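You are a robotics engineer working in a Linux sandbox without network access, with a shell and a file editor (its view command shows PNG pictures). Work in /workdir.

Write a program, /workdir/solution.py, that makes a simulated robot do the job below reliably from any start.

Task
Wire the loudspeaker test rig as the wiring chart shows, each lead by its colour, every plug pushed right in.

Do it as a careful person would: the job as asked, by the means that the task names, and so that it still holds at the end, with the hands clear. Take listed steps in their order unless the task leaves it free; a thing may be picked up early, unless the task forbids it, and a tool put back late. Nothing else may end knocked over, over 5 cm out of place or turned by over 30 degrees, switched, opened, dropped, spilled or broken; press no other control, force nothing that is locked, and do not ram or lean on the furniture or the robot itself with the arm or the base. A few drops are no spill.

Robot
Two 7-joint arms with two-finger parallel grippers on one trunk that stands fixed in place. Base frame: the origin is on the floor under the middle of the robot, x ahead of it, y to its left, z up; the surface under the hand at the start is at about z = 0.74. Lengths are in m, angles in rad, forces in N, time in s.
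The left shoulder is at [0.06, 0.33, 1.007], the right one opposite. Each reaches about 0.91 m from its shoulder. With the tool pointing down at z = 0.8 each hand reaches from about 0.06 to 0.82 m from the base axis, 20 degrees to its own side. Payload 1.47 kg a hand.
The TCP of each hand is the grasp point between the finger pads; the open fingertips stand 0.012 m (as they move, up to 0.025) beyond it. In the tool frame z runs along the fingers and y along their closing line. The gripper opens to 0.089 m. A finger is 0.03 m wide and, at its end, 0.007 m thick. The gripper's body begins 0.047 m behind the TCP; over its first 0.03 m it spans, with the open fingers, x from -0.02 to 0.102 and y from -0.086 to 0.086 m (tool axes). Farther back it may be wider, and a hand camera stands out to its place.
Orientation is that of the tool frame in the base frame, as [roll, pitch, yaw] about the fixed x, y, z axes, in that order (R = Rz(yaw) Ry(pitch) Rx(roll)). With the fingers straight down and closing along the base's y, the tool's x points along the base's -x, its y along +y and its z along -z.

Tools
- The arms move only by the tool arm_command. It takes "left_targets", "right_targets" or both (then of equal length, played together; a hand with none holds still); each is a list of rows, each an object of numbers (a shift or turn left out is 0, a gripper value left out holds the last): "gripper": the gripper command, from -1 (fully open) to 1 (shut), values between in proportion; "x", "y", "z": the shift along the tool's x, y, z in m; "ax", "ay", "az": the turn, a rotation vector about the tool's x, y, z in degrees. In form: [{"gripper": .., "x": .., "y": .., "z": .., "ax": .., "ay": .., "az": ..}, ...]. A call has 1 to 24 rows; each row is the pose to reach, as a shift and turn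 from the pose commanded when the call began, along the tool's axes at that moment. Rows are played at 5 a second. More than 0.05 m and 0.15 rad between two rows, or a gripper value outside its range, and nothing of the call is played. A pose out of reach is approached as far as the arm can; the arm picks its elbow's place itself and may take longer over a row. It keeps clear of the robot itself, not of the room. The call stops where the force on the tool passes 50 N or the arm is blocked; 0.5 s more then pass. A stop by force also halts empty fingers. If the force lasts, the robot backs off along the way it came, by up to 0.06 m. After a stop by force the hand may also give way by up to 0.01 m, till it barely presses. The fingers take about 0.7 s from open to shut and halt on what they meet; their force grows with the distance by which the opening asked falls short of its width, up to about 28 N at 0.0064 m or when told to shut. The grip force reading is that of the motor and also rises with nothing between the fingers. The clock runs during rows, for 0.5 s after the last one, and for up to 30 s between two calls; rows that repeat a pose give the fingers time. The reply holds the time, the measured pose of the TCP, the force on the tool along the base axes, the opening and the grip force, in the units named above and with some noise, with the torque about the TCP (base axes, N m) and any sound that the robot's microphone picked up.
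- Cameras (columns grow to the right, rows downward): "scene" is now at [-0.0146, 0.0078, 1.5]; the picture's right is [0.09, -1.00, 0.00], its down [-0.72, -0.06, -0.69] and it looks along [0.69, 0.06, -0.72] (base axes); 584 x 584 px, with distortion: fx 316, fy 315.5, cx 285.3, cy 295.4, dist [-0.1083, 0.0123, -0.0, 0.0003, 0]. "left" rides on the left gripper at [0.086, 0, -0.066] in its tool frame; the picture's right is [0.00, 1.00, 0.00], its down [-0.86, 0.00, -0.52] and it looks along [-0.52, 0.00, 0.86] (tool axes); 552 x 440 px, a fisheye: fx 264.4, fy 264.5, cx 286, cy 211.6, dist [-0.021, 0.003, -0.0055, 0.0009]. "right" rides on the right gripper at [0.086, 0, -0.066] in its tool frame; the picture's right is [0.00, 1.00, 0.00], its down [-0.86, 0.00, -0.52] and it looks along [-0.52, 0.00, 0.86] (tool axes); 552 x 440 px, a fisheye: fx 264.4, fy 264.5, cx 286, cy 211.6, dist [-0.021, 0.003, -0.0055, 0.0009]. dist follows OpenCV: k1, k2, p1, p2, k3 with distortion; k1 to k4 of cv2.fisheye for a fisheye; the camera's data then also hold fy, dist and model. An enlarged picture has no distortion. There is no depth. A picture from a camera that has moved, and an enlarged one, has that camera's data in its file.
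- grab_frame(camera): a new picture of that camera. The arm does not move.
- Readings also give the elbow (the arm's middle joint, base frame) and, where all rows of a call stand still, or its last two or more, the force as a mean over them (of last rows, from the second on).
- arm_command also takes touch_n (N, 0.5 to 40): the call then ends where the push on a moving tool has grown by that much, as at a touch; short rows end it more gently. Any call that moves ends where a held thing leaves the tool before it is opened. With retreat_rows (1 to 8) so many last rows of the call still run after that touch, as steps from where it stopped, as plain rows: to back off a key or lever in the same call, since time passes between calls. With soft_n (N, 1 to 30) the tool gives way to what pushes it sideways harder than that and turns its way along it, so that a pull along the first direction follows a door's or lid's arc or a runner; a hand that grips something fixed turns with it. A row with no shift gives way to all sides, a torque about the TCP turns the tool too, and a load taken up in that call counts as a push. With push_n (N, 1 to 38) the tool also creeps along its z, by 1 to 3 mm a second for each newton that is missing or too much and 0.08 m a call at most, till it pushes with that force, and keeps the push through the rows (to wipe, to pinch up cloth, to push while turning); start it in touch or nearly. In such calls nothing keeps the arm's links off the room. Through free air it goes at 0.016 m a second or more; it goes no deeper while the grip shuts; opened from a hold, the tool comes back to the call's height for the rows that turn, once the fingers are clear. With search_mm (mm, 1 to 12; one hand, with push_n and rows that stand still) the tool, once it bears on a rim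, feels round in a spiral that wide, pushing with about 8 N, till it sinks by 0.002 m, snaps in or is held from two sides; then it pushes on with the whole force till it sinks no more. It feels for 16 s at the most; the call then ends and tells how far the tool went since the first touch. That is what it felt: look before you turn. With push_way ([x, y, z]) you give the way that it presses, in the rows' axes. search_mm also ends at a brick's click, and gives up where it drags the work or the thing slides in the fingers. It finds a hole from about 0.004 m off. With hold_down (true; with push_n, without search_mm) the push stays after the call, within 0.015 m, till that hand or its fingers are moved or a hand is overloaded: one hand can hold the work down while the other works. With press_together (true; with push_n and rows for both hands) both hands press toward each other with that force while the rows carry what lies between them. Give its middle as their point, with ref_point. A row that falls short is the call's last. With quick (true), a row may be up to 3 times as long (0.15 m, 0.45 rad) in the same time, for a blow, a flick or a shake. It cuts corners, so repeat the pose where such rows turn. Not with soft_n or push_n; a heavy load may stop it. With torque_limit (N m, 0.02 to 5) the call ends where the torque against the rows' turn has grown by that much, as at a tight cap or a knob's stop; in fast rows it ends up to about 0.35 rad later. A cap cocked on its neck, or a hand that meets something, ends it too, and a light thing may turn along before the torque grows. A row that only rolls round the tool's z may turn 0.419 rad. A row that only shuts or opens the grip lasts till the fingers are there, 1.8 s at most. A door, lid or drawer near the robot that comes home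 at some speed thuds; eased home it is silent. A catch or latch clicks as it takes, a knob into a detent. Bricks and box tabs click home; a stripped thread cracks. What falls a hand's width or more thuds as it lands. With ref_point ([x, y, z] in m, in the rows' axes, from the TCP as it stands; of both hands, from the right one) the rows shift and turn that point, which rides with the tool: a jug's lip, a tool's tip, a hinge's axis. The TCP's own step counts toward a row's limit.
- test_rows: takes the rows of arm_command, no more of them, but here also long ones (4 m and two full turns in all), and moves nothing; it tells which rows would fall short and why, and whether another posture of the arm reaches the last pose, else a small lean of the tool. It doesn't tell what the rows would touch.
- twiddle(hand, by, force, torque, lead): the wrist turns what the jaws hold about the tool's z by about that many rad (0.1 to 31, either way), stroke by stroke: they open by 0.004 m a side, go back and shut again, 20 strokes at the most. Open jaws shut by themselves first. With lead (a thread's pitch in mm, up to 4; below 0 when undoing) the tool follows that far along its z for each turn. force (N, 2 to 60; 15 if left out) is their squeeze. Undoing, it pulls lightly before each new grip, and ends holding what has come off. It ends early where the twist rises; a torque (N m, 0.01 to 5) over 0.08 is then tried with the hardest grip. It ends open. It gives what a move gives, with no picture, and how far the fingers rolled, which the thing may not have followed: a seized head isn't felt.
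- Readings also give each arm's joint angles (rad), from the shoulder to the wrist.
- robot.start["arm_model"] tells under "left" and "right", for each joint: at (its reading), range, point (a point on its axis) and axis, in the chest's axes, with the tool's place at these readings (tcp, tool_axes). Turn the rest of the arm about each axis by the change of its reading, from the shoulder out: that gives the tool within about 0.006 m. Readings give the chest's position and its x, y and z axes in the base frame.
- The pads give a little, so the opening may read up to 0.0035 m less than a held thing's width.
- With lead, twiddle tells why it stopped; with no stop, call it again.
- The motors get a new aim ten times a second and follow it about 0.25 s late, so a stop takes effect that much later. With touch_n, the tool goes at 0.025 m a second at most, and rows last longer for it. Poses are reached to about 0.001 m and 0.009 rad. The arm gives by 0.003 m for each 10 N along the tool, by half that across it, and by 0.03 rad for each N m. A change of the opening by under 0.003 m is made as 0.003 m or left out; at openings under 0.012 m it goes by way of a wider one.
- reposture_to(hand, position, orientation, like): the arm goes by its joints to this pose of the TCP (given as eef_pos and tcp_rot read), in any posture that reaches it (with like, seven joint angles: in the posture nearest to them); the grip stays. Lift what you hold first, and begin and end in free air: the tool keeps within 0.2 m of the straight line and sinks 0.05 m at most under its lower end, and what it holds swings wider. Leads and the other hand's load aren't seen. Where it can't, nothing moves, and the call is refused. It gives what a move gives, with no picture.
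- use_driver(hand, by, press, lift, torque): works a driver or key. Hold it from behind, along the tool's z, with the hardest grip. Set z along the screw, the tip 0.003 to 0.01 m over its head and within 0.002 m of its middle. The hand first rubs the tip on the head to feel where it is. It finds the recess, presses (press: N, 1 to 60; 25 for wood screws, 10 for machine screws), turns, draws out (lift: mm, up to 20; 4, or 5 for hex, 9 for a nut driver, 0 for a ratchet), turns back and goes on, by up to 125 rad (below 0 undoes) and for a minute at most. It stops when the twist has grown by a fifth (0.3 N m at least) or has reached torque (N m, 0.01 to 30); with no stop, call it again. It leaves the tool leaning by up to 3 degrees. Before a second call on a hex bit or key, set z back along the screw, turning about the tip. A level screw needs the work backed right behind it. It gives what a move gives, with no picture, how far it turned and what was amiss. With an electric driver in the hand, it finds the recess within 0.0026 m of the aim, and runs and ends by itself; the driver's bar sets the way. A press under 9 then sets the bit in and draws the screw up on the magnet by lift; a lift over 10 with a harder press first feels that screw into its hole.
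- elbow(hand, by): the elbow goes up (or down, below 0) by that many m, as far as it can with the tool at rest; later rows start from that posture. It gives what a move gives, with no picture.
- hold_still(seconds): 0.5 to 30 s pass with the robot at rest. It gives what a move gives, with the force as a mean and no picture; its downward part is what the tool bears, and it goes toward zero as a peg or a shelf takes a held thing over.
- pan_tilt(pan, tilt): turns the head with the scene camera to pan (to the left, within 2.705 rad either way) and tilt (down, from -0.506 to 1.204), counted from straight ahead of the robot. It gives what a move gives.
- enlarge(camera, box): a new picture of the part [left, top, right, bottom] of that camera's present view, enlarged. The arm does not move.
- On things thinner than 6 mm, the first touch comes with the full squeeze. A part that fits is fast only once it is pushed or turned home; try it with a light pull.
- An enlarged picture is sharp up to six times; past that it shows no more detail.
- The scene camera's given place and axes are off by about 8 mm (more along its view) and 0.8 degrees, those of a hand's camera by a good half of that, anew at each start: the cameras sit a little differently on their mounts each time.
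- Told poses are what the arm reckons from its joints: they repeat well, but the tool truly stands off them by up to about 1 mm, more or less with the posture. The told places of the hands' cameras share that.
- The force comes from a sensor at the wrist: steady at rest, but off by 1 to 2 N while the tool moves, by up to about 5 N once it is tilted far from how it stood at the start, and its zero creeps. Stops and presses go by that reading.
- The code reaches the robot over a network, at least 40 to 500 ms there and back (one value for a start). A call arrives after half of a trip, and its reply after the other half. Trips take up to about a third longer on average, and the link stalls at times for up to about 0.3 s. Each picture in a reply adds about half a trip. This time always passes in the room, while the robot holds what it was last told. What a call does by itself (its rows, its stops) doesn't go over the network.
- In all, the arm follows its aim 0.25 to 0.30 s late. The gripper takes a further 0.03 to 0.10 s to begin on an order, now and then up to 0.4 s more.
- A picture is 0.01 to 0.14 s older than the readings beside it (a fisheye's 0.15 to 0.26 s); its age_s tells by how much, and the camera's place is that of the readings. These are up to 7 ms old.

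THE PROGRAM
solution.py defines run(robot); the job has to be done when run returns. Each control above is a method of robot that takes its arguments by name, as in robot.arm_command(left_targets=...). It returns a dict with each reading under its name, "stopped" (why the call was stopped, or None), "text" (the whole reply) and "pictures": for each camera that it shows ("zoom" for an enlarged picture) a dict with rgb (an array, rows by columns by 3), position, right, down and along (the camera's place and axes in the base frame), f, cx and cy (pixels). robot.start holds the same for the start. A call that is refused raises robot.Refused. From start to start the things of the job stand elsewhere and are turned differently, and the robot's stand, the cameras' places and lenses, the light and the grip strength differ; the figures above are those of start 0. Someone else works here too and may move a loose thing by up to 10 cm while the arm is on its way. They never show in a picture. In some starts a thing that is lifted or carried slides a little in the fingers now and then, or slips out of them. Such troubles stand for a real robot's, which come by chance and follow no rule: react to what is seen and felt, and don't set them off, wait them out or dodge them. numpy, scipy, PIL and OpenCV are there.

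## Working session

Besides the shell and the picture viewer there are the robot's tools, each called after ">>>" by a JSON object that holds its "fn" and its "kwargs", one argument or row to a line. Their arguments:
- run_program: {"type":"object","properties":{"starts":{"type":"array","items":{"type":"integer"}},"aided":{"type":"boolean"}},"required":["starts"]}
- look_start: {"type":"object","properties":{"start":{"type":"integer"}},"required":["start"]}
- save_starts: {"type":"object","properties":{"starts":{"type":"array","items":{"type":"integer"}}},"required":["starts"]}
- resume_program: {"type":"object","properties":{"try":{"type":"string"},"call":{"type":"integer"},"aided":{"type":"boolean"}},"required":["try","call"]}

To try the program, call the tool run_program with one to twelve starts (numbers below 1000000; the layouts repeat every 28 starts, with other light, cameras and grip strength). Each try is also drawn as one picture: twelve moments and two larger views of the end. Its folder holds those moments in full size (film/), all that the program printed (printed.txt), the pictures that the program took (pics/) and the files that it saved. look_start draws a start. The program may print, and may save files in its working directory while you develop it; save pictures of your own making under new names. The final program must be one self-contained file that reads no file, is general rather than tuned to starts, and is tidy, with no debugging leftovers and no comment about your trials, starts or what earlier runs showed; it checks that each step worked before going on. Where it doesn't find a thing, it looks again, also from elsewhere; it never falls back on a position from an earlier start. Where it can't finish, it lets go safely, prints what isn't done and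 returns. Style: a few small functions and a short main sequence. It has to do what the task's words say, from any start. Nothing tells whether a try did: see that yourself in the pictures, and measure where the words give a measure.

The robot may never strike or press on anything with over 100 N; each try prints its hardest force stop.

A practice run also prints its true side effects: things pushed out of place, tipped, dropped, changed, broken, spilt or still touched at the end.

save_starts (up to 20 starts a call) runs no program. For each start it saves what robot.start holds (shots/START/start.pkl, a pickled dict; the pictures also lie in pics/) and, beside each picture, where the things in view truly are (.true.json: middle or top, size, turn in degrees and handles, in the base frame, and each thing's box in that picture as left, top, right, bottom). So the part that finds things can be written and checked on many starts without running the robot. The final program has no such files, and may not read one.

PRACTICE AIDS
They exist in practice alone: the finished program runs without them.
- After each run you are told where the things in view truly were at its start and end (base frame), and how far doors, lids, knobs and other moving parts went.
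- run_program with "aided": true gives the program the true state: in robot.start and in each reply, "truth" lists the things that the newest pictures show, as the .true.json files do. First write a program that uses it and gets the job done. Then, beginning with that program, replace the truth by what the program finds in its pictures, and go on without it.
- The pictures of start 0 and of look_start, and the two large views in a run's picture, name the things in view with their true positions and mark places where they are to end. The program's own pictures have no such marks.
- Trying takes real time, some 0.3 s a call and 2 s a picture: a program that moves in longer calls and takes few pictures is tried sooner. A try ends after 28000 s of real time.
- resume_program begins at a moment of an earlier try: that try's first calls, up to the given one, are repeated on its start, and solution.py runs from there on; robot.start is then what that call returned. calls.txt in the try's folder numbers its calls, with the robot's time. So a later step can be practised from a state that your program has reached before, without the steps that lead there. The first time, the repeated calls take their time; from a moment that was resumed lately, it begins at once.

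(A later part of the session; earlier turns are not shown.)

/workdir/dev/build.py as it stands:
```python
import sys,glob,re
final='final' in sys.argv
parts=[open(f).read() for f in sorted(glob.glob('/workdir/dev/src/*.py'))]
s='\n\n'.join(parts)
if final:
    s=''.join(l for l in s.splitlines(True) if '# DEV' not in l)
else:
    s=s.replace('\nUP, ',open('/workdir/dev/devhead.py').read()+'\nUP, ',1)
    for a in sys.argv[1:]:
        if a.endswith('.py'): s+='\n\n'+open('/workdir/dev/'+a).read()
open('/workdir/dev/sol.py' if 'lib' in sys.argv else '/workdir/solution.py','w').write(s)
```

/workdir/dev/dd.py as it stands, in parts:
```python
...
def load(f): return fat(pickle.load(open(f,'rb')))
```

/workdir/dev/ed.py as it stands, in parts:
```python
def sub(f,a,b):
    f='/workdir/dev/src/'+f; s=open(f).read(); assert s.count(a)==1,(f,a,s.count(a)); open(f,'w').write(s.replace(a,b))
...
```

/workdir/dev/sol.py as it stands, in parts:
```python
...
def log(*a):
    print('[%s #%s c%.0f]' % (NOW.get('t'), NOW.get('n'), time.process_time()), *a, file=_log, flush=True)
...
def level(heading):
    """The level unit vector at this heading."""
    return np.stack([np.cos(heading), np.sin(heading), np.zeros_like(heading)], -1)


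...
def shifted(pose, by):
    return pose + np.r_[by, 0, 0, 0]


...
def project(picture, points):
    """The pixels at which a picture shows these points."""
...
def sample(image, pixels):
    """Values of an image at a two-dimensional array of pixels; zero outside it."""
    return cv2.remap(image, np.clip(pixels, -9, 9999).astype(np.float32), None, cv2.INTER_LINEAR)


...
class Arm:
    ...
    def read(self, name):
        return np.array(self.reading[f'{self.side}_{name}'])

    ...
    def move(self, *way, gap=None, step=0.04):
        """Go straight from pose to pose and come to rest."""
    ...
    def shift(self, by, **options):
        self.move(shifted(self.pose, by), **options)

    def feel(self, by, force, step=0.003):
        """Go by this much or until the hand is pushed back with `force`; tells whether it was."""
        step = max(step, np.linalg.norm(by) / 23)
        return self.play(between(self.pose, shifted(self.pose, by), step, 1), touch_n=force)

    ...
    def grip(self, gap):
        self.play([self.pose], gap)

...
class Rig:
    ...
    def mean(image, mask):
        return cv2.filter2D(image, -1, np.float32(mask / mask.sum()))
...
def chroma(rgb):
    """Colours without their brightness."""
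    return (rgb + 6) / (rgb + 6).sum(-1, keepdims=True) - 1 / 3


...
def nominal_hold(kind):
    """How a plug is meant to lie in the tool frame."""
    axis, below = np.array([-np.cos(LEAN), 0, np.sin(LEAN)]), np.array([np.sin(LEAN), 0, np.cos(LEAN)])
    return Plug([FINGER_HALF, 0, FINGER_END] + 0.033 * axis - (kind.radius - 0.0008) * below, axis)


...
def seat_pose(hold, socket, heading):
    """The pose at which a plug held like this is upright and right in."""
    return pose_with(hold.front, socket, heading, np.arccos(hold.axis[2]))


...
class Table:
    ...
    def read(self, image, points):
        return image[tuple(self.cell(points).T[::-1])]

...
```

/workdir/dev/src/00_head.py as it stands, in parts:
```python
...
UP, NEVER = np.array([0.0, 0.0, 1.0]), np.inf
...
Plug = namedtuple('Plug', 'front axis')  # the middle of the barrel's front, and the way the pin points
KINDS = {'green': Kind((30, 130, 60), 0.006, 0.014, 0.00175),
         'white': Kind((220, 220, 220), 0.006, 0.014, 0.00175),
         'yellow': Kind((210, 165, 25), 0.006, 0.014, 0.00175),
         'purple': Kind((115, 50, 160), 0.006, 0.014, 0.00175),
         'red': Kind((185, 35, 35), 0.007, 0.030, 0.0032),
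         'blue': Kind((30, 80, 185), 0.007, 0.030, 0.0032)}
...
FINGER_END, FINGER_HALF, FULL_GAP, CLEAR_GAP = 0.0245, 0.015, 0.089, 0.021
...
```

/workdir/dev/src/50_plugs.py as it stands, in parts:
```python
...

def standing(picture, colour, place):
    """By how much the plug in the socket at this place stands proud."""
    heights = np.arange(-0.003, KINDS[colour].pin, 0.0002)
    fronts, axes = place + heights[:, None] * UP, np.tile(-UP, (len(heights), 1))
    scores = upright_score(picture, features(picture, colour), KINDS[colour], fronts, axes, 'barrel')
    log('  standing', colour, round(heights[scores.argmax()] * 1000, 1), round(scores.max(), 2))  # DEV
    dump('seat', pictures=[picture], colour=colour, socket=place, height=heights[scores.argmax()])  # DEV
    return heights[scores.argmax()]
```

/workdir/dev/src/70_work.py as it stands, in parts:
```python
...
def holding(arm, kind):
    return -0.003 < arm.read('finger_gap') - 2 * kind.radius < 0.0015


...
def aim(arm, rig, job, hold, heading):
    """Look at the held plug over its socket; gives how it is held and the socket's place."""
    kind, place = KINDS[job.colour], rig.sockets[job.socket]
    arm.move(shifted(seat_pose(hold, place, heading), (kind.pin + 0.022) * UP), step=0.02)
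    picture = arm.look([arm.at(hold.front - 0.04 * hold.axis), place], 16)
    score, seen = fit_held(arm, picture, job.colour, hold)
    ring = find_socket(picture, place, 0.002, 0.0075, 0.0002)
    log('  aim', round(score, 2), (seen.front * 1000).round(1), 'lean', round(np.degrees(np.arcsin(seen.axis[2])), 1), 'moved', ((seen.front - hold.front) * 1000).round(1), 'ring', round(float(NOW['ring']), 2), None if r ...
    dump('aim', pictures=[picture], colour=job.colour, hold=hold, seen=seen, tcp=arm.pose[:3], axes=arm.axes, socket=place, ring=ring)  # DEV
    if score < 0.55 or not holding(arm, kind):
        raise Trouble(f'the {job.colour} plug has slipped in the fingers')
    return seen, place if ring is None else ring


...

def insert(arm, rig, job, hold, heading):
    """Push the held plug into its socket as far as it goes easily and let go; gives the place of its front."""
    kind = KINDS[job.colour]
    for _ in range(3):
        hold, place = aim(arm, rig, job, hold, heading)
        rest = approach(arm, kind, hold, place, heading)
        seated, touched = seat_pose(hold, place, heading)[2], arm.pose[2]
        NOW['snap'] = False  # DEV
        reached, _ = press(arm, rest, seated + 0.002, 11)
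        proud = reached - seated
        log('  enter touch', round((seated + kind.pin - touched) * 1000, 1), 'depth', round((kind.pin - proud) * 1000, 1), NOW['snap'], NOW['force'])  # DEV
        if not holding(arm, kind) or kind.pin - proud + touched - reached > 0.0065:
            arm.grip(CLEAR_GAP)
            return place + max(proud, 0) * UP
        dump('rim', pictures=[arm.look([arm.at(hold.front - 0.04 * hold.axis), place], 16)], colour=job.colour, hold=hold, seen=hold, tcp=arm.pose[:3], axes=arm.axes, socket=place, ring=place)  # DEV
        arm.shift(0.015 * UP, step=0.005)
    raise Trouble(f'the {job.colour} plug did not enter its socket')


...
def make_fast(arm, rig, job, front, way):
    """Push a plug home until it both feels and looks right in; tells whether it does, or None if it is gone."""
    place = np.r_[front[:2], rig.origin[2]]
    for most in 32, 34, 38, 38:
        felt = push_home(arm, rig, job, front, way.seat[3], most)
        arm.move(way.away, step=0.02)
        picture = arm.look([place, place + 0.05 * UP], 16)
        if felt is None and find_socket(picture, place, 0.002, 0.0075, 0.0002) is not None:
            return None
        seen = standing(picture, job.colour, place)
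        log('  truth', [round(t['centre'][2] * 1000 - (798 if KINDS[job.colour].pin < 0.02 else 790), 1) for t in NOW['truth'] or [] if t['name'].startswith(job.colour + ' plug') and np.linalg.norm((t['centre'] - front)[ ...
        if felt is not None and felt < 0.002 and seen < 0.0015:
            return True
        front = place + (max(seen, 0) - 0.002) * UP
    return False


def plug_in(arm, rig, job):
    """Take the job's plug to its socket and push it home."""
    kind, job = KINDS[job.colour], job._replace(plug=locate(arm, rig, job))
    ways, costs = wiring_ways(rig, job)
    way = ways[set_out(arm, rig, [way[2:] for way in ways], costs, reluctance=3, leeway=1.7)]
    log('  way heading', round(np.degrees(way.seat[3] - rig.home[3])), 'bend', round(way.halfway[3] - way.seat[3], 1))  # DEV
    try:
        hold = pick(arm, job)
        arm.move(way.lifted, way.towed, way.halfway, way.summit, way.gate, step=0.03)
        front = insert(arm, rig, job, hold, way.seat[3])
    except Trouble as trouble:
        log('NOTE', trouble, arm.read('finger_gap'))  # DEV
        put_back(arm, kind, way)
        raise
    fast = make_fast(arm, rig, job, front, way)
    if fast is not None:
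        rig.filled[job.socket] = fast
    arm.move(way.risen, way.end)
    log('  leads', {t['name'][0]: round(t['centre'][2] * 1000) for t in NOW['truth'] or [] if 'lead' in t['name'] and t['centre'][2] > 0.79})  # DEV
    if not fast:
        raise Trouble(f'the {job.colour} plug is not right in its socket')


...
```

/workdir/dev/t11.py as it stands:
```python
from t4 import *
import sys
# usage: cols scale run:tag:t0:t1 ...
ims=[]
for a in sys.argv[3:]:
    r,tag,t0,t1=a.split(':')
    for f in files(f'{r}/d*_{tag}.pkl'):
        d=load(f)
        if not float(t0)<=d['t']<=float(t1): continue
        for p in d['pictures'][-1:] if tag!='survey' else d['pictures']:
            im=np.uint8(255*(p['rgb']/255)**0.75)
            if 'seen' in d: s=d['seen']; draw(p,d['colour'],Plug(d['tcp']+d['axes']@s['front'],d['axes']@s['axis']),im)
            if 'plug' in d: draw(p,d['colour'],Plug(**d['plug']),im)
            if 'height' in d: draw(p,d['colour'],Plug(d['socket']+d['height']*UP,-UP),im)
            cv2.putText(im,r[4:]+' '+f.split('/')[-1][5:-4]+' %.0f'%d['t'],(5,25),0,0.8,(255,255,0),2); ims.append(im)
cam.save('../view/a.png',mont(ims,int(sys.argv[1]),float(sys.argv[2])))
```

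View /workdir/view/a.png

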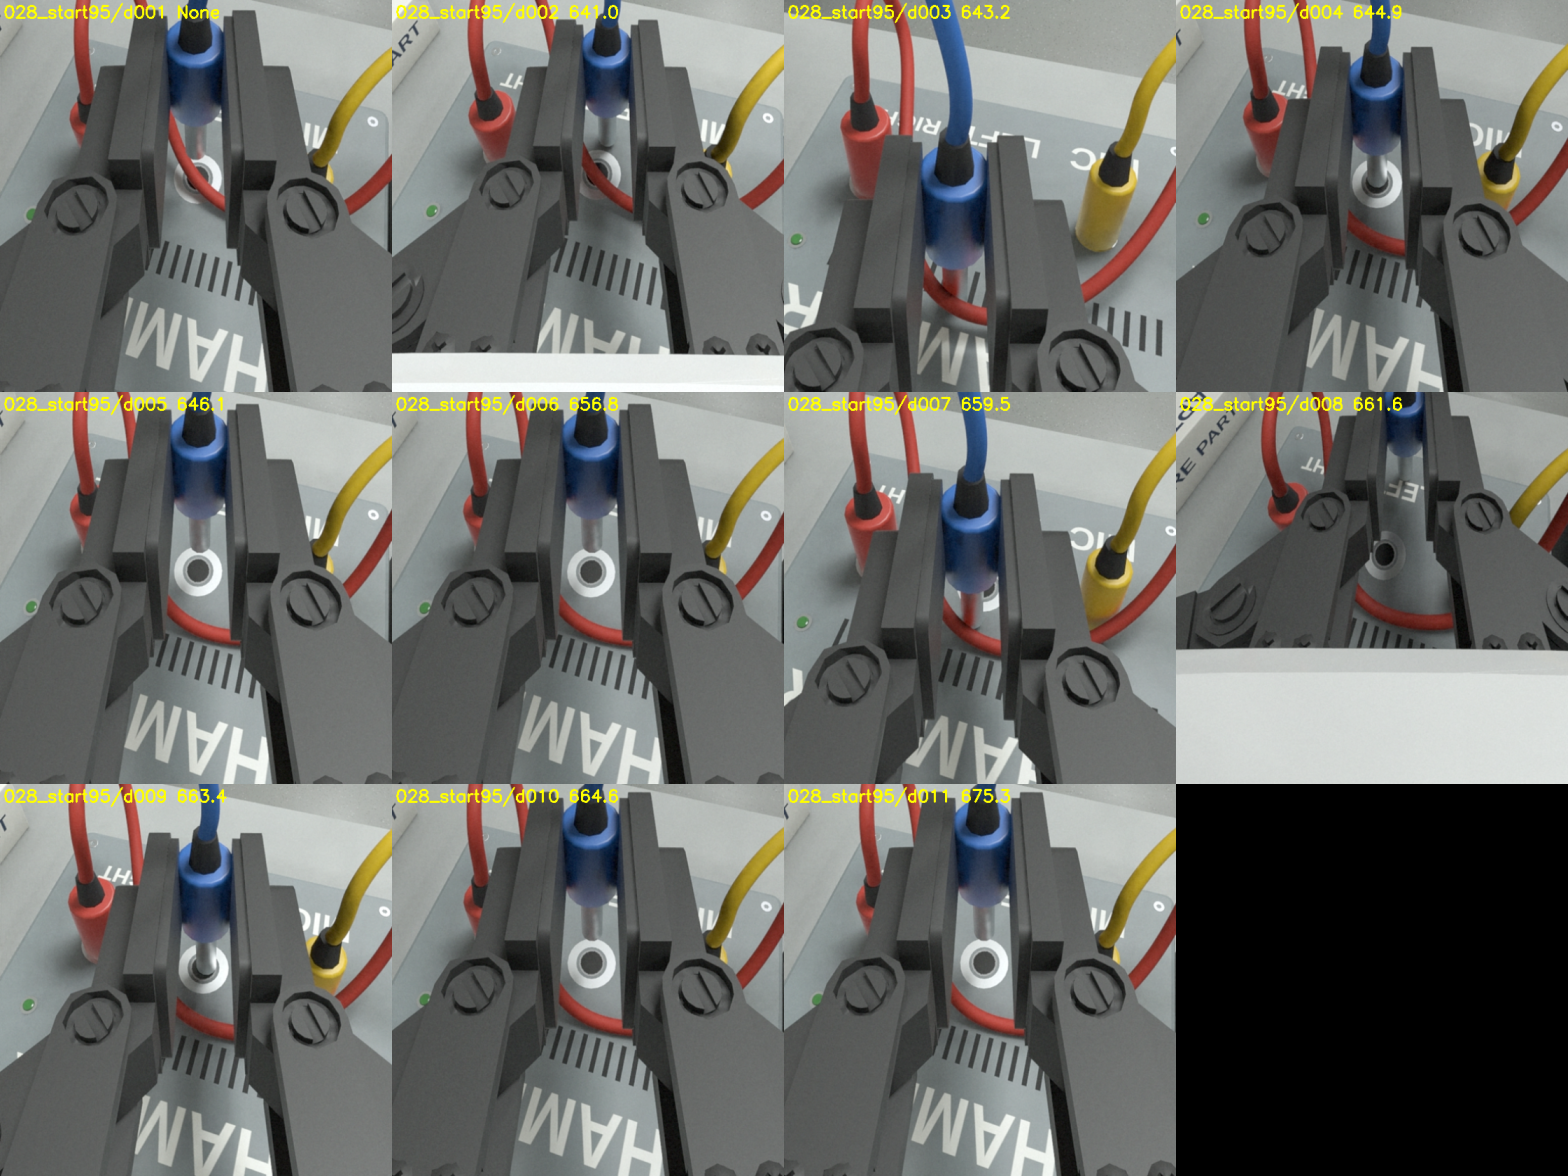

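```bash
cd /workdir/dev; cat ed.py; python3 mkres.py 023_start98:379 023_start111:333 023_start100:490 023_start91:151 n=1 && echo ok
```

```text
def sub(f,a,b):
    f='/workdir/dev/src/'+f; s=open(f).read(); assert s.count(a)==1,(f,a,s.count(a)); open(f,'w').write(s.replace(a,b))
def fn(f,name,new):
    """replace a top-level def"""
    import re
    f='/workdir/dev/src/'+f; s=open(f).read()
    m=re.search(r'^(def|class) '+name+r'\b.*?(?=^\n\n(?:def|class) |\Z)',s,re.S|re.M); assert m,name
    open(f,'w').write(s[:m.start()]+new.strip('\n')+'\n'+s[m.end():])
ok
```

>>> {"fn": "resume_program", "kwargs": {
  "try": "023_start98",
  "call": 379,
  "aided": true
}}

```text
start 98: the program ran to its end; ended at 691 s after 59 calls; force stops 0; side effects: none; picture: runs/029_start98/film.png
truly, at the start (base frame, m): green lead middle [0.478, 0.114, 0.743]; green plug middle [0.285, 0.113, 0.746], turned -92.0 degrees; green plug middle [0.671, 0.116, 0.746], turned 92.0 degrees; white lead middle [0.49, 0.15, 0.743]; white plug middle [0.297, 0.15, 0.746], turned -92.0 degrees; white plug middle [0.683, 0.152, 0.746], turned 92.0 degrees; red lead middle [0.564, 0.182, 0.743]; red plug middle [0.363, 0.188, 0.747], turned -95.0 degrees; red plug middle [0.764, 0.177, 0.747], turned 91.0 degrees; yellow lead middle [0.523, 0.225, 0.743]; yellow plug middle [0.33, 0.225, 0.746], turned 102.0 degrees; yellow plug middle [0.716, 0.225, 0.746], turned 95.0 degrees; blue lead middle [0.547, 0.255, 0.743]; blue plug middle [0.346, 0.255, 0.747], turned -94.0 degrees; blue plug middle [0.748, 0.255, 0.747], turned 93.0 degrees; purple lead middle [0.523, 0.285, 0.743]
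truly, at the end (base frame, m): green lead middle [0.421, -0.007, 0.883]; green plug middle [0.33, 0.017, 0.798], turned -179.0 degrees; green plug middle [0.528, 0.017, 0.798], turned 106.0 degrees; white lead middle [0.356, -0.018, 0.888]; white plug middle [0.296, 0.017, 0.798], turned -95.0 degrees; white plug middle [0.395, 0.017, 0.798], turned 123.0 degrees; red lead middle [0.691, 0.001, 0.834]; red plug middle [0.63, 0.017, 0.79], turned -91.0 degrees; red plug middle [0.763, 0.017, 0.79], turned 5.0 degrees; yellow lead middle [0.564, 0.001, 0.866]; yellow plug middle [0.429, 0.017, 0.798], turned -103.0 degrees; yellow plug middle [0.695, 0.017, 0.798], turned 155.0 degrees; blue lead middle [0.547, 0.255, 0.743]; blue plug middle [0.346, 0.255, 0.747], turned -95.0 degrees; blue plug middle [0.748, 0.255, 0.747], turned 93.0 degrees; purple lead middle [0.523, 0.285, 0.743]
```

>>> {"fn": "resume_program", "kwargs": {
  "try": "023_start100",
  "call": 490,
  "aided": true
}}

```text
start 100: the program ran to its end; ended at 746 s after 49 calls; force stops 0; side effects: none; picture: runs/030_start100/film.png
truly, at the start (base frame, m): green lead middle [0.548, 0.122, 0.743]; green plug middle [0.355, 0.128, 0.746], turned -94.0 degrees; green plug middle [0.741, 0.117, 0.746], turned 90.0 degrees; white lead middle [0.529, 0.16, 0.743]; white plug middle [0.336, 0.16, 0.746], turned -93.0 degrees; white plug middle [0.722, 0.161, 0.746], turned 92.0 degrees; red lead middle [0.547, 0.195, 0.743]; red plug middle [0.346, 0.195, 0.747], turned -93.0 degrees; red plug middle [0.748, 0.196, 0.747], turned 92.0 degrees; yellow lead middle [0.523, 0.225, 0.743]; yellow plug middle [0.33, 0.225, 0.746], turned 102.0 degrees; yellow plug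 middle [0.716, 0.225, 0.746], turned 96.0 degrees; blue lead middle [0.547, 0.255, 0.743]; blue plug middle [0.346, 0.255, 0.747], turned -94.0 degrees; blue plug middle [0.748, 0.255, 0.747], turned 93.0 degrees; purple lead middle [0.523, 0.285, 0.743]
truly, at the end (base frame, m): green lead middle [0.411, 0.007, 0.836]; green plug middle [0.33, 0.017, 0.798], turned -122.0 degrees; green plug middle [0.528, 0.017, 0.798], turned 48.0 degrees; white lead middle [0.349, -0.036, 0.863]; white plug middle [0.296, 0.017, 0.798], turned -120.0 degrees; white plug middle [0.395, 0.017, 0.798], turned 58.0 degrees; red lead middle [0.696, -0.021, 0.884]; red plug middle [0.63, 0.017, 0.79], turned -91.0 degrees; red plug middle [0.763, 0.017, 0.79], turned 66.0 degrees; yellow lead middle [0.564, 0.0, 0.859]; yellow plug middle [0.429, 0.017, 0.798], turned -104.0 degrees; yellow plug middle [0.695, 0.017, 0.798], turned 111.0 degrees; blue lead middle [0.673, -0.008, 0.892]; blue plug middle [0.596, 0.017, 0.79], turned -89.0 degrees; blue plug middle [0.729, 0.017, 0.79], turned 116.0 degrees; purple lead middle [0.523, 0.285, 0.743]
```

>>> {"fn": "resume_program", "kwargs": {
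  "try": "023_start91",
  "call": 151,
  "aided": true
}}

```text
start 91: the program ran to its end; ended at 306 s after 49 calls; force stops 0; side effects: none; picture: runs/031_start91/film.png
truly, at the start (base frame, m): green lead middle [0.596, 0.076, 0.743]; green plug middle [0.404, 0.066, 0.746], turned -95.0 degrees; green plug middle [0.787, 0.098, 0.746], turned 94.0 degrees; white lead middle [0.492, 0.086, 0.743]; white plug middle [0.301, 0.064, 0.746], turned -84.0 degrees; white plug middle [0.684, 0.107, 0.746], turned 97.0 degrees; red lead middle [0.547, 0.145, 0.743]; red plug middle [0.346, 0.145, 0.747], turned -93.0 degrees; red plug middle [0.748, 0.146, 0.747], turned 92.0 degrees; yellow lead middle [0.523, 0.175, 0.743]; yellow plug middle [0.33, 0.175, 0.746], turned 102.0 degrees; yellow plug middle [0.716, 0.175, 0.746], turned 96.0 degrees; blue lead middle [0.547, 0.205, 0.743]; blue plug middle [0.346, 0.205, 0.747], turned -94.0 degrees; blue plug middle [0.748, 0.205, 0.747], turned 93.0 degrees; purple lead middle [0.523, 0.235, 0.743]
truly, at the end (base frame, m): green lead middle [0.428, -0.032, 0.836]; green plug middle [0.33, -0.033, 0.798], turned -122.0 degrees; green plug middle [0.528, -0.033, 0.798], turned 93.0 degrees; white lead middle [0.35, -0.078, 0.878]; white plug middle [0.296, -0.033, 0.798], turned -123.0 degrees; white plug middle [0.395, -0.033, 0.798], turned 106.0 degrees; red lead middle [0.547, 0.145, 0.743]; red plug middle [0.346, 0.145, 0.747], turned -93.0 degrees; red plug middle [0.748, 0.146, 0.747], turned 93.0 degrees; yellow lead middle [0.523, 0.175, 0.743]; yellow plug middle [0.33, 0.175, 0.746], turned 102.0 degrees; yellow plug middle [0.716, 0.175, 0.746], turned 96.0 degrees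; blue lead middle [0.547, 0.205, 0.743]; blue plug middle [0.346, 0.205, 0.747], turned -94.0 degrees; blue plug middle [0.748, 0.205, 0.747], turned 93.0 degrees; purple lead middle [0.523, 0.235, 0.743]
```

```bash
cd /workdir/dev; ls old/v22; cp -r src old/summit; cp old/v22/*.py src/; diff -r src old/summit | head -80
```

```text
00_head.py
10_geometry.py
20_arm.py
30_rig.py
40_survey.py
50_plugs.py
60_choose.py
70_work.py
diff -r src/00_head.py old/summit/00_head.py
32c32
< ARCH = 0.1  # a lead's second plug is lifted by so much more, so that the cord stands up clear of the sockets
---
> ARCH = 0.21  # a lead's second plug is stood upright so far from its first, so that the cord arches clear of the sockets
diff -r src/60_choose.py old/summit/60_choose.py
3,4c3,4
< Job = namedtuple('Job', 'colour plug socket roll facing tow')
< Way = namedtuple('Way', 'home aside above grasp lifted towed halfway gate seat away risen end')
---
> Job = namedtuple('Job', 'colour plug socket roll facing tow rise')
> Way = namedtuple('Way', 'home aside above grasp lifted towed halfway summit gate seat away risen end')
33c33,34
<     halfway = np.r_[0.43 * (towed[:3] + gate[:3]) + 0.14 * rig.home[:3] - 0.008 * UP, seat[3] + bend, 0.3, 0]
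---
>     summit = shifted(gate, max(0, seat[2] + job.rise - gate[2]) * UP)
>     halfway = np.r_[0.43 * (towed[:3] + summit[:3]) + 0.14 * rig.home[:3] - 0.008 * UP, seat[3] + bend, 0.3, 0]
37,39c38,40
<         halfway[:3], gate = seat[:3] + 0.12 * UP - 0.05 * back, shifted(seat, 0.1 * UP + 0.01 * back)
<         risen[2] = rig.home[2]
<     return Way(home, aside, above, grasp, above, towed, halfway, gate, seat, away, risen, home)
---
>         gate, summit = (shifted(seat, height * UP + 0.01 * back) for height in (0.1, max(0.1, job.rise)))
>         halfway[:3], risen[2] = summit[:3] + 0.02 * UP - 0.06 * back, rig.home[2]
>     return Way(home, aside, above, grasp, above, towed, halfway, summit, gate, seat, away, risen, home)
173c174
< def possible_jobs(arm, rig, table, colour, sockets, failed):
---
> def possible_jobs(arm, rig, table, colour, pair, failed):
175a177,178
>     sockets = [socket for socket in pair if socket not in rig.filled]
>     rise = np.sqrt(max(0, ARCH ** 2 - np.ptp(SOCKET_U[pair]) ** 2))
179c182
<         job = Job(colour, plug, socket, rolls[k], facing, np.zeros(3))
---
>         job = Job(colour, plug, socket, rolls[k], facing, np.zeros(3), 0)
185c188,189
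<                 yield cost + 10 * (len(sockets) - 1) + 2 * (1 - share), job._replace(tow=share * ARCH * UP)
---
>                 yield (cost + 10 * (len(sockets) - 1) + 2 * (1 - share),
>                        job._replace(tow=share * 0.1 * UP, rise=share * rise))
194c198
<         if any(len(found) < len(empty[colour]) for colour, found in plugs.items()):
---
>         if any(len(found) < empty[colour] for colour, found in plugs.items()):
196c200
<             plugs = {colour: loose_plugs(views[-1], rig, colour, len(empty[colour]), found)
---
>             plugs = {colour: loose_plugs(views[-1], rig, colour, empty[colour], found)
diff -r src/70_work.py old/summit/70_work.py
100c100
<         back = np.array([way.gate, way.halfway, way.towed, way.lifted])
---
>         back = np.array([way.gate, way.summit, way.halfway, way.towed, way.lifted])
232c232
<         arm.move(way.lifted, way.towed, way.halfway, way.gate, step=0.03)
---
>         arm.move(way.lifted, way.towed, way.halfway, way.summit, way.gate, step=0.03)
241a242
>     log('  leads', {t['name'][0]: round(t['centre'][2] * 1000) for t in NOW['truth'] or [] if 'lead' in t['name'] and t['centre'][2] > 0.79})  # DEV
250c251
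<         empty, jobs = {colour: sorted(set(pair) - set(rig.filled)) for colour, pair in wiring.items()}, []
---
>         empty, jobs = {colour: len(set(pair) - set(rig.filled)) for colour, pair in wiring.items()}, []
252c253
<             table = look_round(arm, rig, {colour: sockets for colour, sockets in empty.items() if sockets})
---
>             table = look_round(arm, rig, {colour: count for colour, count in empty.items() if count})
254c255
<                       for offer in possible_jobs(arm, rig, table, colour, empty[colour], failed)]
---
>                       for offer in possible_jobs(arm, rig, table, colour, wiring[colour], failed)]
257c258
<             log('>>', job.colour, (rig.local(job.plug.front) * 1000).round()[:2], 'socket', job.socket, 'REV' * bool(job.facing), 'roll%.2f' % job.roll if job.roll else '', 'tow', (job.tow @ rig.axes * 1000).round(), 'trail', NOW.get('trail', {}).get(id(job.tow)) if len(empty[job.colour]) > 1 else '')  # DEV
---
>             log('>>', job.colour, (rig.local(job.plug.front) * 1000).round()[:2], 'socket', job.socket, 'REV' * bool(job.facing), 'roll%.2f' % job.roll if job.roll else '', 'tow', (job.tow @ rig.axes * 1000).round(), 'rise%d' % (job.rise * 1000), 'trail', NOW.get('trail', {}).get(id(job.tow)) if empty[job.colour] > 1 else '')  # DEV
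```

```bash
cd /workdir/dev; python3 build.py lib; cat > t30.py <<'EOF'
from t4 import *
import sys,glob
out=[]
for f in sorted(glob.glob('../runs/0[12]*/d*_aim.pkl')):
    d=load(f); p=d['pictures'][0]
    if 'cast' not in p or 'socket' not in d: continue
    row=[]
    for radii in (np.arange(0.001,0.0061,0.001),np.arange(0.001,0.0091,0.001)):
        pts=d['socket']+radii[:,None,None]*level(np.arange(0,6.28,0.2))
        c=np.linalg.norm(chroma(sample(p['rgb'],project(p,pts))/p['cast']),axis=2)
        row+=[np.mean(c>0.12),np.mean(c>0.22)]
    out.append((row,f,d['t'],d['colour']))
print(len(out))
for row,f,t,c in sorted(out,key=lambda x:-x[0][3])[:26]: print(np.round(row,2),f[8:],t,c)
print()
for row,f,t,c in sorted(out,key=lambda x:-x[0][1])[:16]: print(np.round(row,2),f[8:],t,c)
EOF
python3 t30.py
```

```text
613
[0.58 0.54 0.44 0.41] 023_start95/d041_aim.pkl 638.2 blue
[0.52 0.51 0.41 0.4 ] 017_start8/d029_aim.pkl 415.3 yellow
[0.28 0.28 0.25 0.24] 022_start77/d041_aim.pkl 697.2 blue
[0.2  0.2  0.23 0.22] 011_start3/d056_aim.pkl 380.9 blue
[0.1  0.09 0.17 0.16] 020_start56/d039_aim.pkl 725.4 red
[0.07 0.06 0.14 0.13] 020_start58/d070_aim.pkl 905.2 purple
[0.12 0.08 0.17 0.13] 017_start3/d048_aim.pkl 596.4 purple
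[0.11 0.1  0.14 0.12] 022_start84/d049_aim.pkl 830.3 purple
[0.05 0.03 0.14 0.1 ] 020_start56/d043_aim.pkl 800.1 red
[0.15 0.09 0.17 0.1 ] 017_start8/d037_aim.pkl 522.2 purple
[0.05 0.02 0.12 0.09] 017_start5/d047_aim.pkl 754.2 purple
[0.   0.   0.01 0.  ] 011_start10/d006_aim.pkl 82.2 green
[0.   0.   0.01 0.  ] 011_start3/d006_aim.pkl 79.5 green
[0. 0. 0. 0.] 011_start3/d007_aim.pkl 80.8 green
[0.   0.   0.04 0.  ] 011_start3/d012_aim.pkl 116.7 green
[0. 0. 0. 0.] 011_start3/d017_aim.pkl 153.3 white
[0.   0.   0.01 0.  ] 011_start3/d022_aim.pkl 187.5 white
[0. 0. 0. 0.] 011_start3/d027_aim.pkl 221.9 red
[0. 0. 0. 0.] 011_start3/d028_aim.pkl 223.3 red
[0. 0. 0. 0.] 011_start3/d033_aim.pkl 256.4 red
[0.   0.   0.01 0.  ] 011_start3/d038_aim.pkl 294.2 yellow
[0. 0. 0. 0.] 011_start3/d039_aim.pkl 295.5 yellow
[0. 0. 0. 0.] 011_start3/d041_aim.pkl 300.5 yellow
[0. 0. 0. 0.] 011_start3/d046_aim.pkl 332.6 yellow
[0. 0. 0. 0.] 011_start3/d047_aim.pkl 333.9 yellow
[0. 0. 0. 0.] 011_start3/d049_aim.pkl 339.3 yellow

[0.58 0.54 0.44 0.41] 023_start95/d041_aim.pkl 638.2 blue
[0.52 0.51 0.41 0.4 ] 017_start8/d029_aim.pkl 415.3 yellow
[0.28 0.28 0.25 0.24] 022_start77/d041_aim.pkl 697.2 blue
[0.2  0.2  0.23 0.22] 011_start3/d056_aim.pkl 380.9 blue
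[0.11 0.1  0.14 0.12] 022_start84/d049_aim.pkl 830.3 purple
[0.15 0.09 0.17 0.1 ] 017_start8/d037_aim.pkl 522.2 purple
[0.1  0.09 0.17 0.16] 020_start56/d039_aim.pkl 725.4 red
[0.12 0.08 0.17 0.13] 017_start3/d048_aim.pkl 596.4 purple
[0.07 0.06 0.14 0.13] 020_start58/d070_aim.pkl 905.2 purple
[0.05 0.03 0.14 0.1 ] 020_start56/d043_aim.pkl 800.1 red
[0.05 0.02 0.12 0.09] 017_start5/d047_aim.pkl 754.2 purple
[0.   0.   0.01 0.  ] 011_start10/d006_aim.pkl 82.2 green
[0.   0.   0.01 0.  ] 011_start3/d006_aim.pkl 79.5 green
[0. 0. 0. 0.] 011_start3/d007_aim.pkl 80.8 green
[0.   0.   0.04 0.  ] 011_start3/d012_aim.pkl 116.7 green
[0. 0. 0. 0.] 011_start3/d017_aim.pkl 153.3 white
```

```bash
cd /workdir/dev; cat > o.py <<'EOF'
from ed import *
sub('50_plugs.py','''def standing(picture''','''def crossed(picture, place):
    """Whether a coloured cord runs across the socket at this place."""
    disc = place + np.arange(1, 10)[:, None, None] / 1000 * level(np.arange(0, 2 * np.pi, 0.2))
    colours = chroma(sample(picture['rgb'], project(picture, disc)) / picture['cast'])
    return np.mean(np.linalg.norm(colours, axis=2) > 0.22) > 0.04


def standing(picture''')
sub('70_work.py','''gives how it is held and the socket's place."""''','''gives how it is held, the socket's place and whether a cord is on it."""''')
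sub('70_work.py','''    return seen, place if ring is None else ring
''','''    if crossed(picture, place):
        return seen, place, True
    return seen, place if ring is None else ring, False


def sweep(arm, kind, hold, place, heading):
    """Stroke to and fro across a socket, with the pin just clear of the lid, to push a cord off it."""
    log('NOTE sweep')  # DEV
    low = seat_pose(hold, place + (kind.pin + 0.0015) * UP, heading)
    for stroke in (0.012, -0.03), (-0.006, 0.02):
        start, end = (shifted(low, along * level(heading)) for along in stroke)
        arm.move(shifted(start, 0.02 * UP))
        arm.move(start, step=0.01)
        arm.move(end, step=0.008)
        arm.shift(0.02 * UP)
''')
sub('70_work.py','''def insert(arm, rig, job, hold, heading):''','''def insert(arm, rig, job, hold, heading, doubtful=False):''')
sub('70_work.py','''        hold, place = aim(arm, rig, job, hold, heading)
''','''        hold, place, covered = aim(arm, rig, job, hold, heading)
        if covered or doubtful:
            sweep(arm, kind, hold, place, heading)
            hold, place, _ = aim(arm, rig, job, hold, heading)
''')
sub('70_work.py','''        arm.shift(0.015 * UP, step=0.005)
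    raise''','''        arm.shift(0.015 * UP, step=0.005)
    raise''')
sub('70_work.py','for most in 32, 34, 38, 38:','for most in 32, 35, 38:')
sub('70_work.py','''def plug_in(arm, rig, job):''','''def draw_out(arm, rig, job, heading):
    """Pull a plug that will not go home out again by its barrel; gives how it is held, or None if it stays in."""
    kind = KINDS[job.colour]
    hold = nominal_hold(kind)
    arm.move(seat_pose(hold, rig.sockets[job.socket] + 0.008 * UP, heading), gap=CLEAR_GAP, step=0.015)
    arm.grip(0)
    log('NOTE draw out', arm.read('finger_gap'))  # DEV
    if holding(arm, kind) and not arm.feel(kind.pin * UP, 28) and holding(arm, kind):
        return Plug(hold.front + 0.004 * hold.axis, hold.axis)
    log('NOTE stays in', arm.read('finger_gap'), arm.read('force'))  # DEV
    arm.grip(CLEAR_GAP)
    return None


def plug_in(arm, rig, job):''')
sub('70_work.py','''        front = insert(arm, rig, job, hold, way.seat[3])
''','''        fast = make_fast(arm, rig, job, insert(arm, rig, job, hold, way.seat[3]), way)
        for _ in range(2):
            if fast is False:
                hold = draw_out(arm, rig, job, way.seat[3])
                front = insert(arm, rig, job, hold, way.seat[3], True) if hold else rig.sockets[job.socket]
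                fast = make_fast(arm, rig, job, front, way)
''')
sub('70_work.py','''    fast = make_fast(arm, rig, job, front, way)
    if fast is not None:''','''    if fast is not None:''')
EOF
python3 o.py; echo "def crossed(picture, place): return False" > e17.py; python3 mkres.py 023_start95:437 n=1 e17.py; sed -n '/^def make_fast/,/^def wire/p' src/70_work.py
```

```text
def make_fast(arm, rig, job, front, way):
    """Push a plug home until it both feels and looks right in; tells whether it does, or None if it is gone."""
    place = np.r_[front[:2], rig.origin[2]]
    for most in 32, 35, 38:
        felt = push_home(arm, rig, job, front, way.seat[3], most)
        arm.move(way.away, step=0.02)
        picture = arm.look([place, place + 0.05 * UP], 16)
        if felt is None and find_socket(picture, place, 0.002, 0.0075, 0.0002) is not None:
            return None
        seen = standing(picture, job.colour, place)
        log('  truth', [round(t['centre'][2] * 1000 - (798 if KINDS[job.colour].pin < 0.02 else 790), 1) for t in NOW['truth'] or [] if t['name'].startswith(job.colour + ' plug') and np.linalg.norm((t['centre'] - front)[:2]) < 0.015])  # DEV
        if felt is not None and felt < 0.002 and seen < 0.0015:
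            return True
        front = place + (max(seen, 0) - 0.002) * UP
    return False


def draw_out(arm, rig, job, heading):
    """Pull a plug that will not go home out again by its barrel; gives how it is held, or None if it stays in."""
    kind = KINDS[job.colour]
    hold = nominal_hold(kind)
    arm.move(seat_pose(hold, rig.sockets[job.socket] + 0.008 * UP, heading), gap=CLEAR_GAP, step=0.015)
    arm.grip(0)
    log('NOTE draw out', arm.read('finger_gap'))  # DEV
    if holding(arm, kind) and not arm.feel(kind.pin * UP, 28) and holding(arm, kind):
        return Plug(hold.front + 0.004 * hold.axis, hold.axis)
    log('NOTE stays in', arm.read('finger_gap'), arm.read('force'))  # DEV
    arm.grip(CLEAR_GAP)
    return None


def plug_in(arm, rig, job):
    """Take the job's plug to its socket and push it home."""
    kind, job = KINDS[job.colour], job._replace(plug=locate(arm, rig, job))
    ways, costs = wiring_ways(rig, job)
    way = ways[set_out(arm, rig, [way[2:] for way in ways], costs, reluctance=3, leeway=1.7)]
    log('  way heading', round(np.degrees(way.seat[3] - rig.home[3])), 'bend', round(way.halfway[3] - way.seat[3], 1))  # DEV
    try:
        hold = pick(arm, job)
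        arm.move(way.lifted, way.towed, way.halfway, way.gate, step=0.03)
        fast = make_fast(arm, rig, job, insert(arm, rig, job, hold, way.seat[3]), way)
        for _ in range(2):
            if fast is False:
                hold = draw_out(arm, rig, job, way.seat[3])
                front = insert(arm, rig, job, hold, way.seat[3], True) if hold else rig.sockets[job.socket]
                fast = make_fast(arm, rig, job, front, way)
    except Trouble as trouble:
        log('NOTE', trouble, arm.read('finger_gap'))  # DEV
        put_back(arm, kind, way)
        raise
    if fast is not None:
        rig.filled[job.socket] = fast
    arm.move(way.risen, way.end)
    if not fast:
        raise Trouble(f'the {job.colour} plug is not right in its socket')


def wire(arm, rig, wiring):
```

>>> {"fn": "resume_program", "kwargs": {
  "try": "023_start95",
  "call": 437,
  "aided": true
}}

```text
start 95: the program ran to its end; ended at 903 s after 240 calls; force stops 0; side effects: none; picture: runs/032_start95/film.png
truly, at the start (base frame, m): green lead middle [0.613, 0.219, 0.743]; green plug middle [0.42, 0.226, 0.746], turned -94.0 degrees; green plug middle [0.806, 0.215, 0.746], turned 90.0 degrees; white lead middle [0.534, 0.244, 0.743]; white plug middle [0.341, 0.229, 0.746], turned -88.0 degrees; white plug middle [0.726, 0.262, 0.746], turned 97.0 degrees; red lead middle [0.597, 0.295, 0.743]; red plug middle [0.396, 0.295, 0.747], turned -93.0 degrees; red plug middle [0.798, 0.296, 0.747], turned 92.0 degrees; yellow lead middle [0.573, 0.325, 0.743]; yellow plug middle [0.38, 0.325, 0.746], turned 102.0 degrees; yellow plug middle [0.766, 0.325, 0.746], turned 96.0 degrees; blue lead middle [0.628, 0.355, 0.743]; blue plug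 middle [0.427, 0.355, 0.747], turned -93.0 degrees; blue plug middle [0.829, 0.357, 0.747], turned 93.0 degrees; purple lead middle [0.573, 0.385, 0.743]
truly, at the end (base frame, m): green lead middle [0.485, 0.086, 0.878]; green plug middle [0.38, 0.117, 0.798], turned -108.0 degrees; green plug middle [0.578, 0.117, 0.798], turned 135.0 degrees; white lead middle [0.398, 0.067, 0.87]; white plug middle [0.346, 0.117, 0.798], turned -126.0 degrees; white plug middle [0.445, 0.117, 0.798], turned 78.0 degrees; red lead middle [0.753, 0.105, 0.83]; red plug middle [0.68, 0.117, 0.79], turned -77.0 degrees; red plug middle [0.813, 0.117, 0.79], turned 74.0 degrees; yellow lead middle [0.614, 0.108, 0.844]; yellow plug middle [0.479, 0.117, 0.798], turned -102.0 degrees; yellow plug middle [0.745, 0.117, 0.798], turned 70.0 degrees; blue lead middle [0.723, 0.088, 0.891]; blue plug middle [0.646, 0.117, 0.79], turned -92.0 degrees; blue plug middle [0.779, 0.117, 0.794], turned 118.0 degrees; purple lead middle [0.611, 0.174, 0.803]
```

```bash
cd /workdir/dev; grep -v 'move left\|press\|eased\|   lead\|sight' ../runs/032_start95/log.txt | cut -c1-170; python3 t11.py 5 0.55 032_start95:aim:0:2000 032_start95:seat:0:2000
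```

```text
[None #0 c1]   plan 0.0 0 of 1  {}
[None #3 c1]   found purple 0.94 [ 21. 267.] -180
[None #3 c1]   found purple 0.92 [435. 267.] 0
[None #3 c2]   found blue 0.99 [404. 215.] 101
[None #3 c2]   jobs [(16.6, 'b', 404, 10, 0.03, ''), (17.6, 'b', 404, 10, 0.03, ''), (18.6, 'b', 404, 10, 0.03, ''), (28.0, 'p', 21, 4, 0.0, ''), (28.1, 'p', 21, 4, 0.0, 
[None #3 c3]   plan 18.24 25 of 96  {25: 0.4}
[None #3 c3] >> blue [404. 215.] socket 10  roll0.03 tow [ 0.  0. 50.] trail 
[625.7 #7 c4]   located 0.7 [405.114  212.3803   6.9811] head 101 dip 0 moved [ 0.8535 -2.3477 -1.0189]
[625.7 #7 c4]   plan 0.66 9 of 16  {25: 0.4}
[625.7 #7 c4]   way heading 15 bend 0.3
[631.5 #10 c4]   down True high -0.5 [-0.2  0.   0.6]
[632.6 #11 c4]   gripped 0.0139 27.9 [-0.1  0.1  0.1]
[638.5 #14 c5]   aim 0.78 [-18.6  -0.3  25.1] lean 12.2 moved [ 0.2 -0.3 -0.5] ring 0.32 None 0.0139
[652.9 #27 c5]   enter touch -2.3 depth 18.3 False [-3.1  1.3 12.1]
[656.2 #30 c5]    relief 3 0.0072 [-0.1 -0.5 -0.2]
[669.7 #43 c5]   shoulder False 0.0072 0.8 [-4.5  1.6 32.4]
[672.6 #46 c5]   standing blue 3.4 0.7
[672.6 #46 c5]   truth [4.0]
[675.6 #48 c5]    relief 3 0.0075 [-1.3 -0.6  0.4]
[687.0 #59 c5]   shoulder False 0.0075 0.8 [-1.4  1.2 37.3]
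[690.4 #62 c5]   standing blue 3.2 0.78
[690.4 #62 c5]   truth [4.0]
[693.2 #64 c5]    relief 3 0.0072 [-0.2  0.   0.1]
[704.7 #75 c5]   shoulder False 0.0072 0.7 [-2.1  0.3 38.5]
[708.0 #78 c5]   standing blue 2.6 0.78
[708.0 #78 c5]   truth [4.0]
[710.9 #80 c5] NOTE draw out 0.0139
[713.9 #81 c5]    ! arm_command {'stopped': 'stopped in row 11 (left hand): the held thing left the tool; the commanded pose is now the', 'stopped in row 11 (left hand)':
[713.9 #81 c5] NOTE stays in 0.0 [1.9 2.4 1.1]
[717.0 #84 c5]    relief 3 0.0136 [0.  0.  0.2]
[720.1 #87 c5]    relief 9 0.0067 [-0.4  0.   0. ]
[732.6 #99 c5]   shoulder False 0.0067 1.1 [-2.   0.8 34.7]
[736.1 #102 c6]   standing blue 3.0 0.79
[736.1 #102 c6]   truth [4.0]
[739.2 #104 c6]    relief 3 0.0075 [-0.1 -0.2  1.1]
[750.5 #115 c6]   shoulder False 0.0075 1.0 [-0.9  0.5 37.7]
[753.9 #118 c6]   standing blue 3.6 0.73
[753.9 #118 c6]   truth [4.0]
[756.9 #120 c6]    relief 3 0.0072 [-0.2  0.   0.2]
[768.5 #131 c6]   shoulder False 0.0072 0.8 [-1.1  0.7 38.8]
[771.9 #134 c6]   standing blue 3.6 0.7
[771.9 #134 c6]   truth [4.0]
[774.8 #136 c6] NOTE draw out 0.0139
[777.5 #137 c6]    ! arm_command {'stopped': 'stopped in row 11 (left hand): the held thing left the tool; the commanded pose is now the', 'stopped in row 11 (left hand)'
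[777.5 #137 c6] NOTE stays in 0.0 [1.4 2.5 0.9]
[780.6 #140 c6]    relief 3 0.0136 [-0.4  0.4 -0.1]
[783.7 #143 c6]    relief 9 0.0067 [0.2 0.1 0. ]
[796.2 #155 c6]   shoulder False 0.0067 0.9 [-2.3  1.1 35. ]
[799.5 #158 c6]   standing blue 4.0 0.67
[799.5 #158 c6]   truth [4.0]
[802.4 #160 c6]    relief 3 0.0072 [-0.1 -0.1  0.1]
[813.7 #171 c6]   shoulder False 0.0072 1.0 [-2.5  0.6 36.6]
[816.6 #174 c6]   standing blue 3.4 0.78
[816.6 #174 c6]   truth [4.0]
[820.4 #177 c6]    relief 3 0.0072 [-0.6 -0.2  0.2]
[832.9 #189 c6]   shoulder False 0.0072 0.9 [-2.9  1.1 39.1]
[835.8 #192 c6]   standing blue 2.6 0.66
[835.8 #192 c6]   truth [4.0]
[839.4 #193 c6] TROUBLE the blue plug is not right in its socket
[839.4 #193 c6]   plan 0.0 0 of 1  {}
[840.8 #197 c7]   found purple 0.94 [ 21. 267.] -180
[840.8 #197 c7]   found purple 0.9 [433. 267.] 0
[840.8 #197 c7]   jobs [(28.0, 'p', 21, 4, 0.0, ''), (28.1, 'p', 21, 4, 0.0, ''), (28.1, 'p', 21, 4, 0.0, ''), (28.3, 'p', 433, 6, 0.06, ''), (28.4, 'p', 433, 6, 0.06, ''
[840.8 #197 c8]   plan 28.37 4 of 96  {}
[840.8 #197 c8] >> purple [ 21. 267.] socket 4   tow [0. 0. 0.] trail [343. 211.]
[848.0 #201 c9]   located 0.67 [ 21.9952 268.3501   5.3566] head -180 dip 0 moved [ 0.9904  1.3536 -2.6434]
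[848.0 #201 c9]   plan 0.44 4 of 16  {7: 0.2}
[848.0 #201 c9]   way heading -15 bend -0.5
[854.0 #204 c9]   down True high -0.6 [-0.2  0.2  0.3]
[855.1 #205 c9]   gripped 0.0119 28.0 [-0.3  0.4  0.4]
[864.2 #209 c10]   aim 0.78 [-19.3  -0.5  26.2] lean 12.2 moved [-0.6 -0.5 -0.1] ring 0.9 [ 0.3 -0.1] 0.0119
[876.5 #220 c10]   enter touch 3.4 depth 14.2 True [ 1.3 -0.4  9. ]
[879.9 #223 c10]    relief 3 0.0072 [ 0.5 -0.2  0.3]
[887.1 #230 c10]   shoulder False 0.0072 -1.1 [-0.2  0.1 36.5]
[890.1 #233 c10]   standing purple -0.2 0.69
[890.1 #233 c10]   truth []
[893.6 #234 c10] END [0, 1, 2, 3, 4, 5, 7, 8, 9, 11]
[893.6 #234 c10]   plan 0.01 0 of 1  {}
[898.4 #237 c10]   plan 0.02 0 of 1  {}
```

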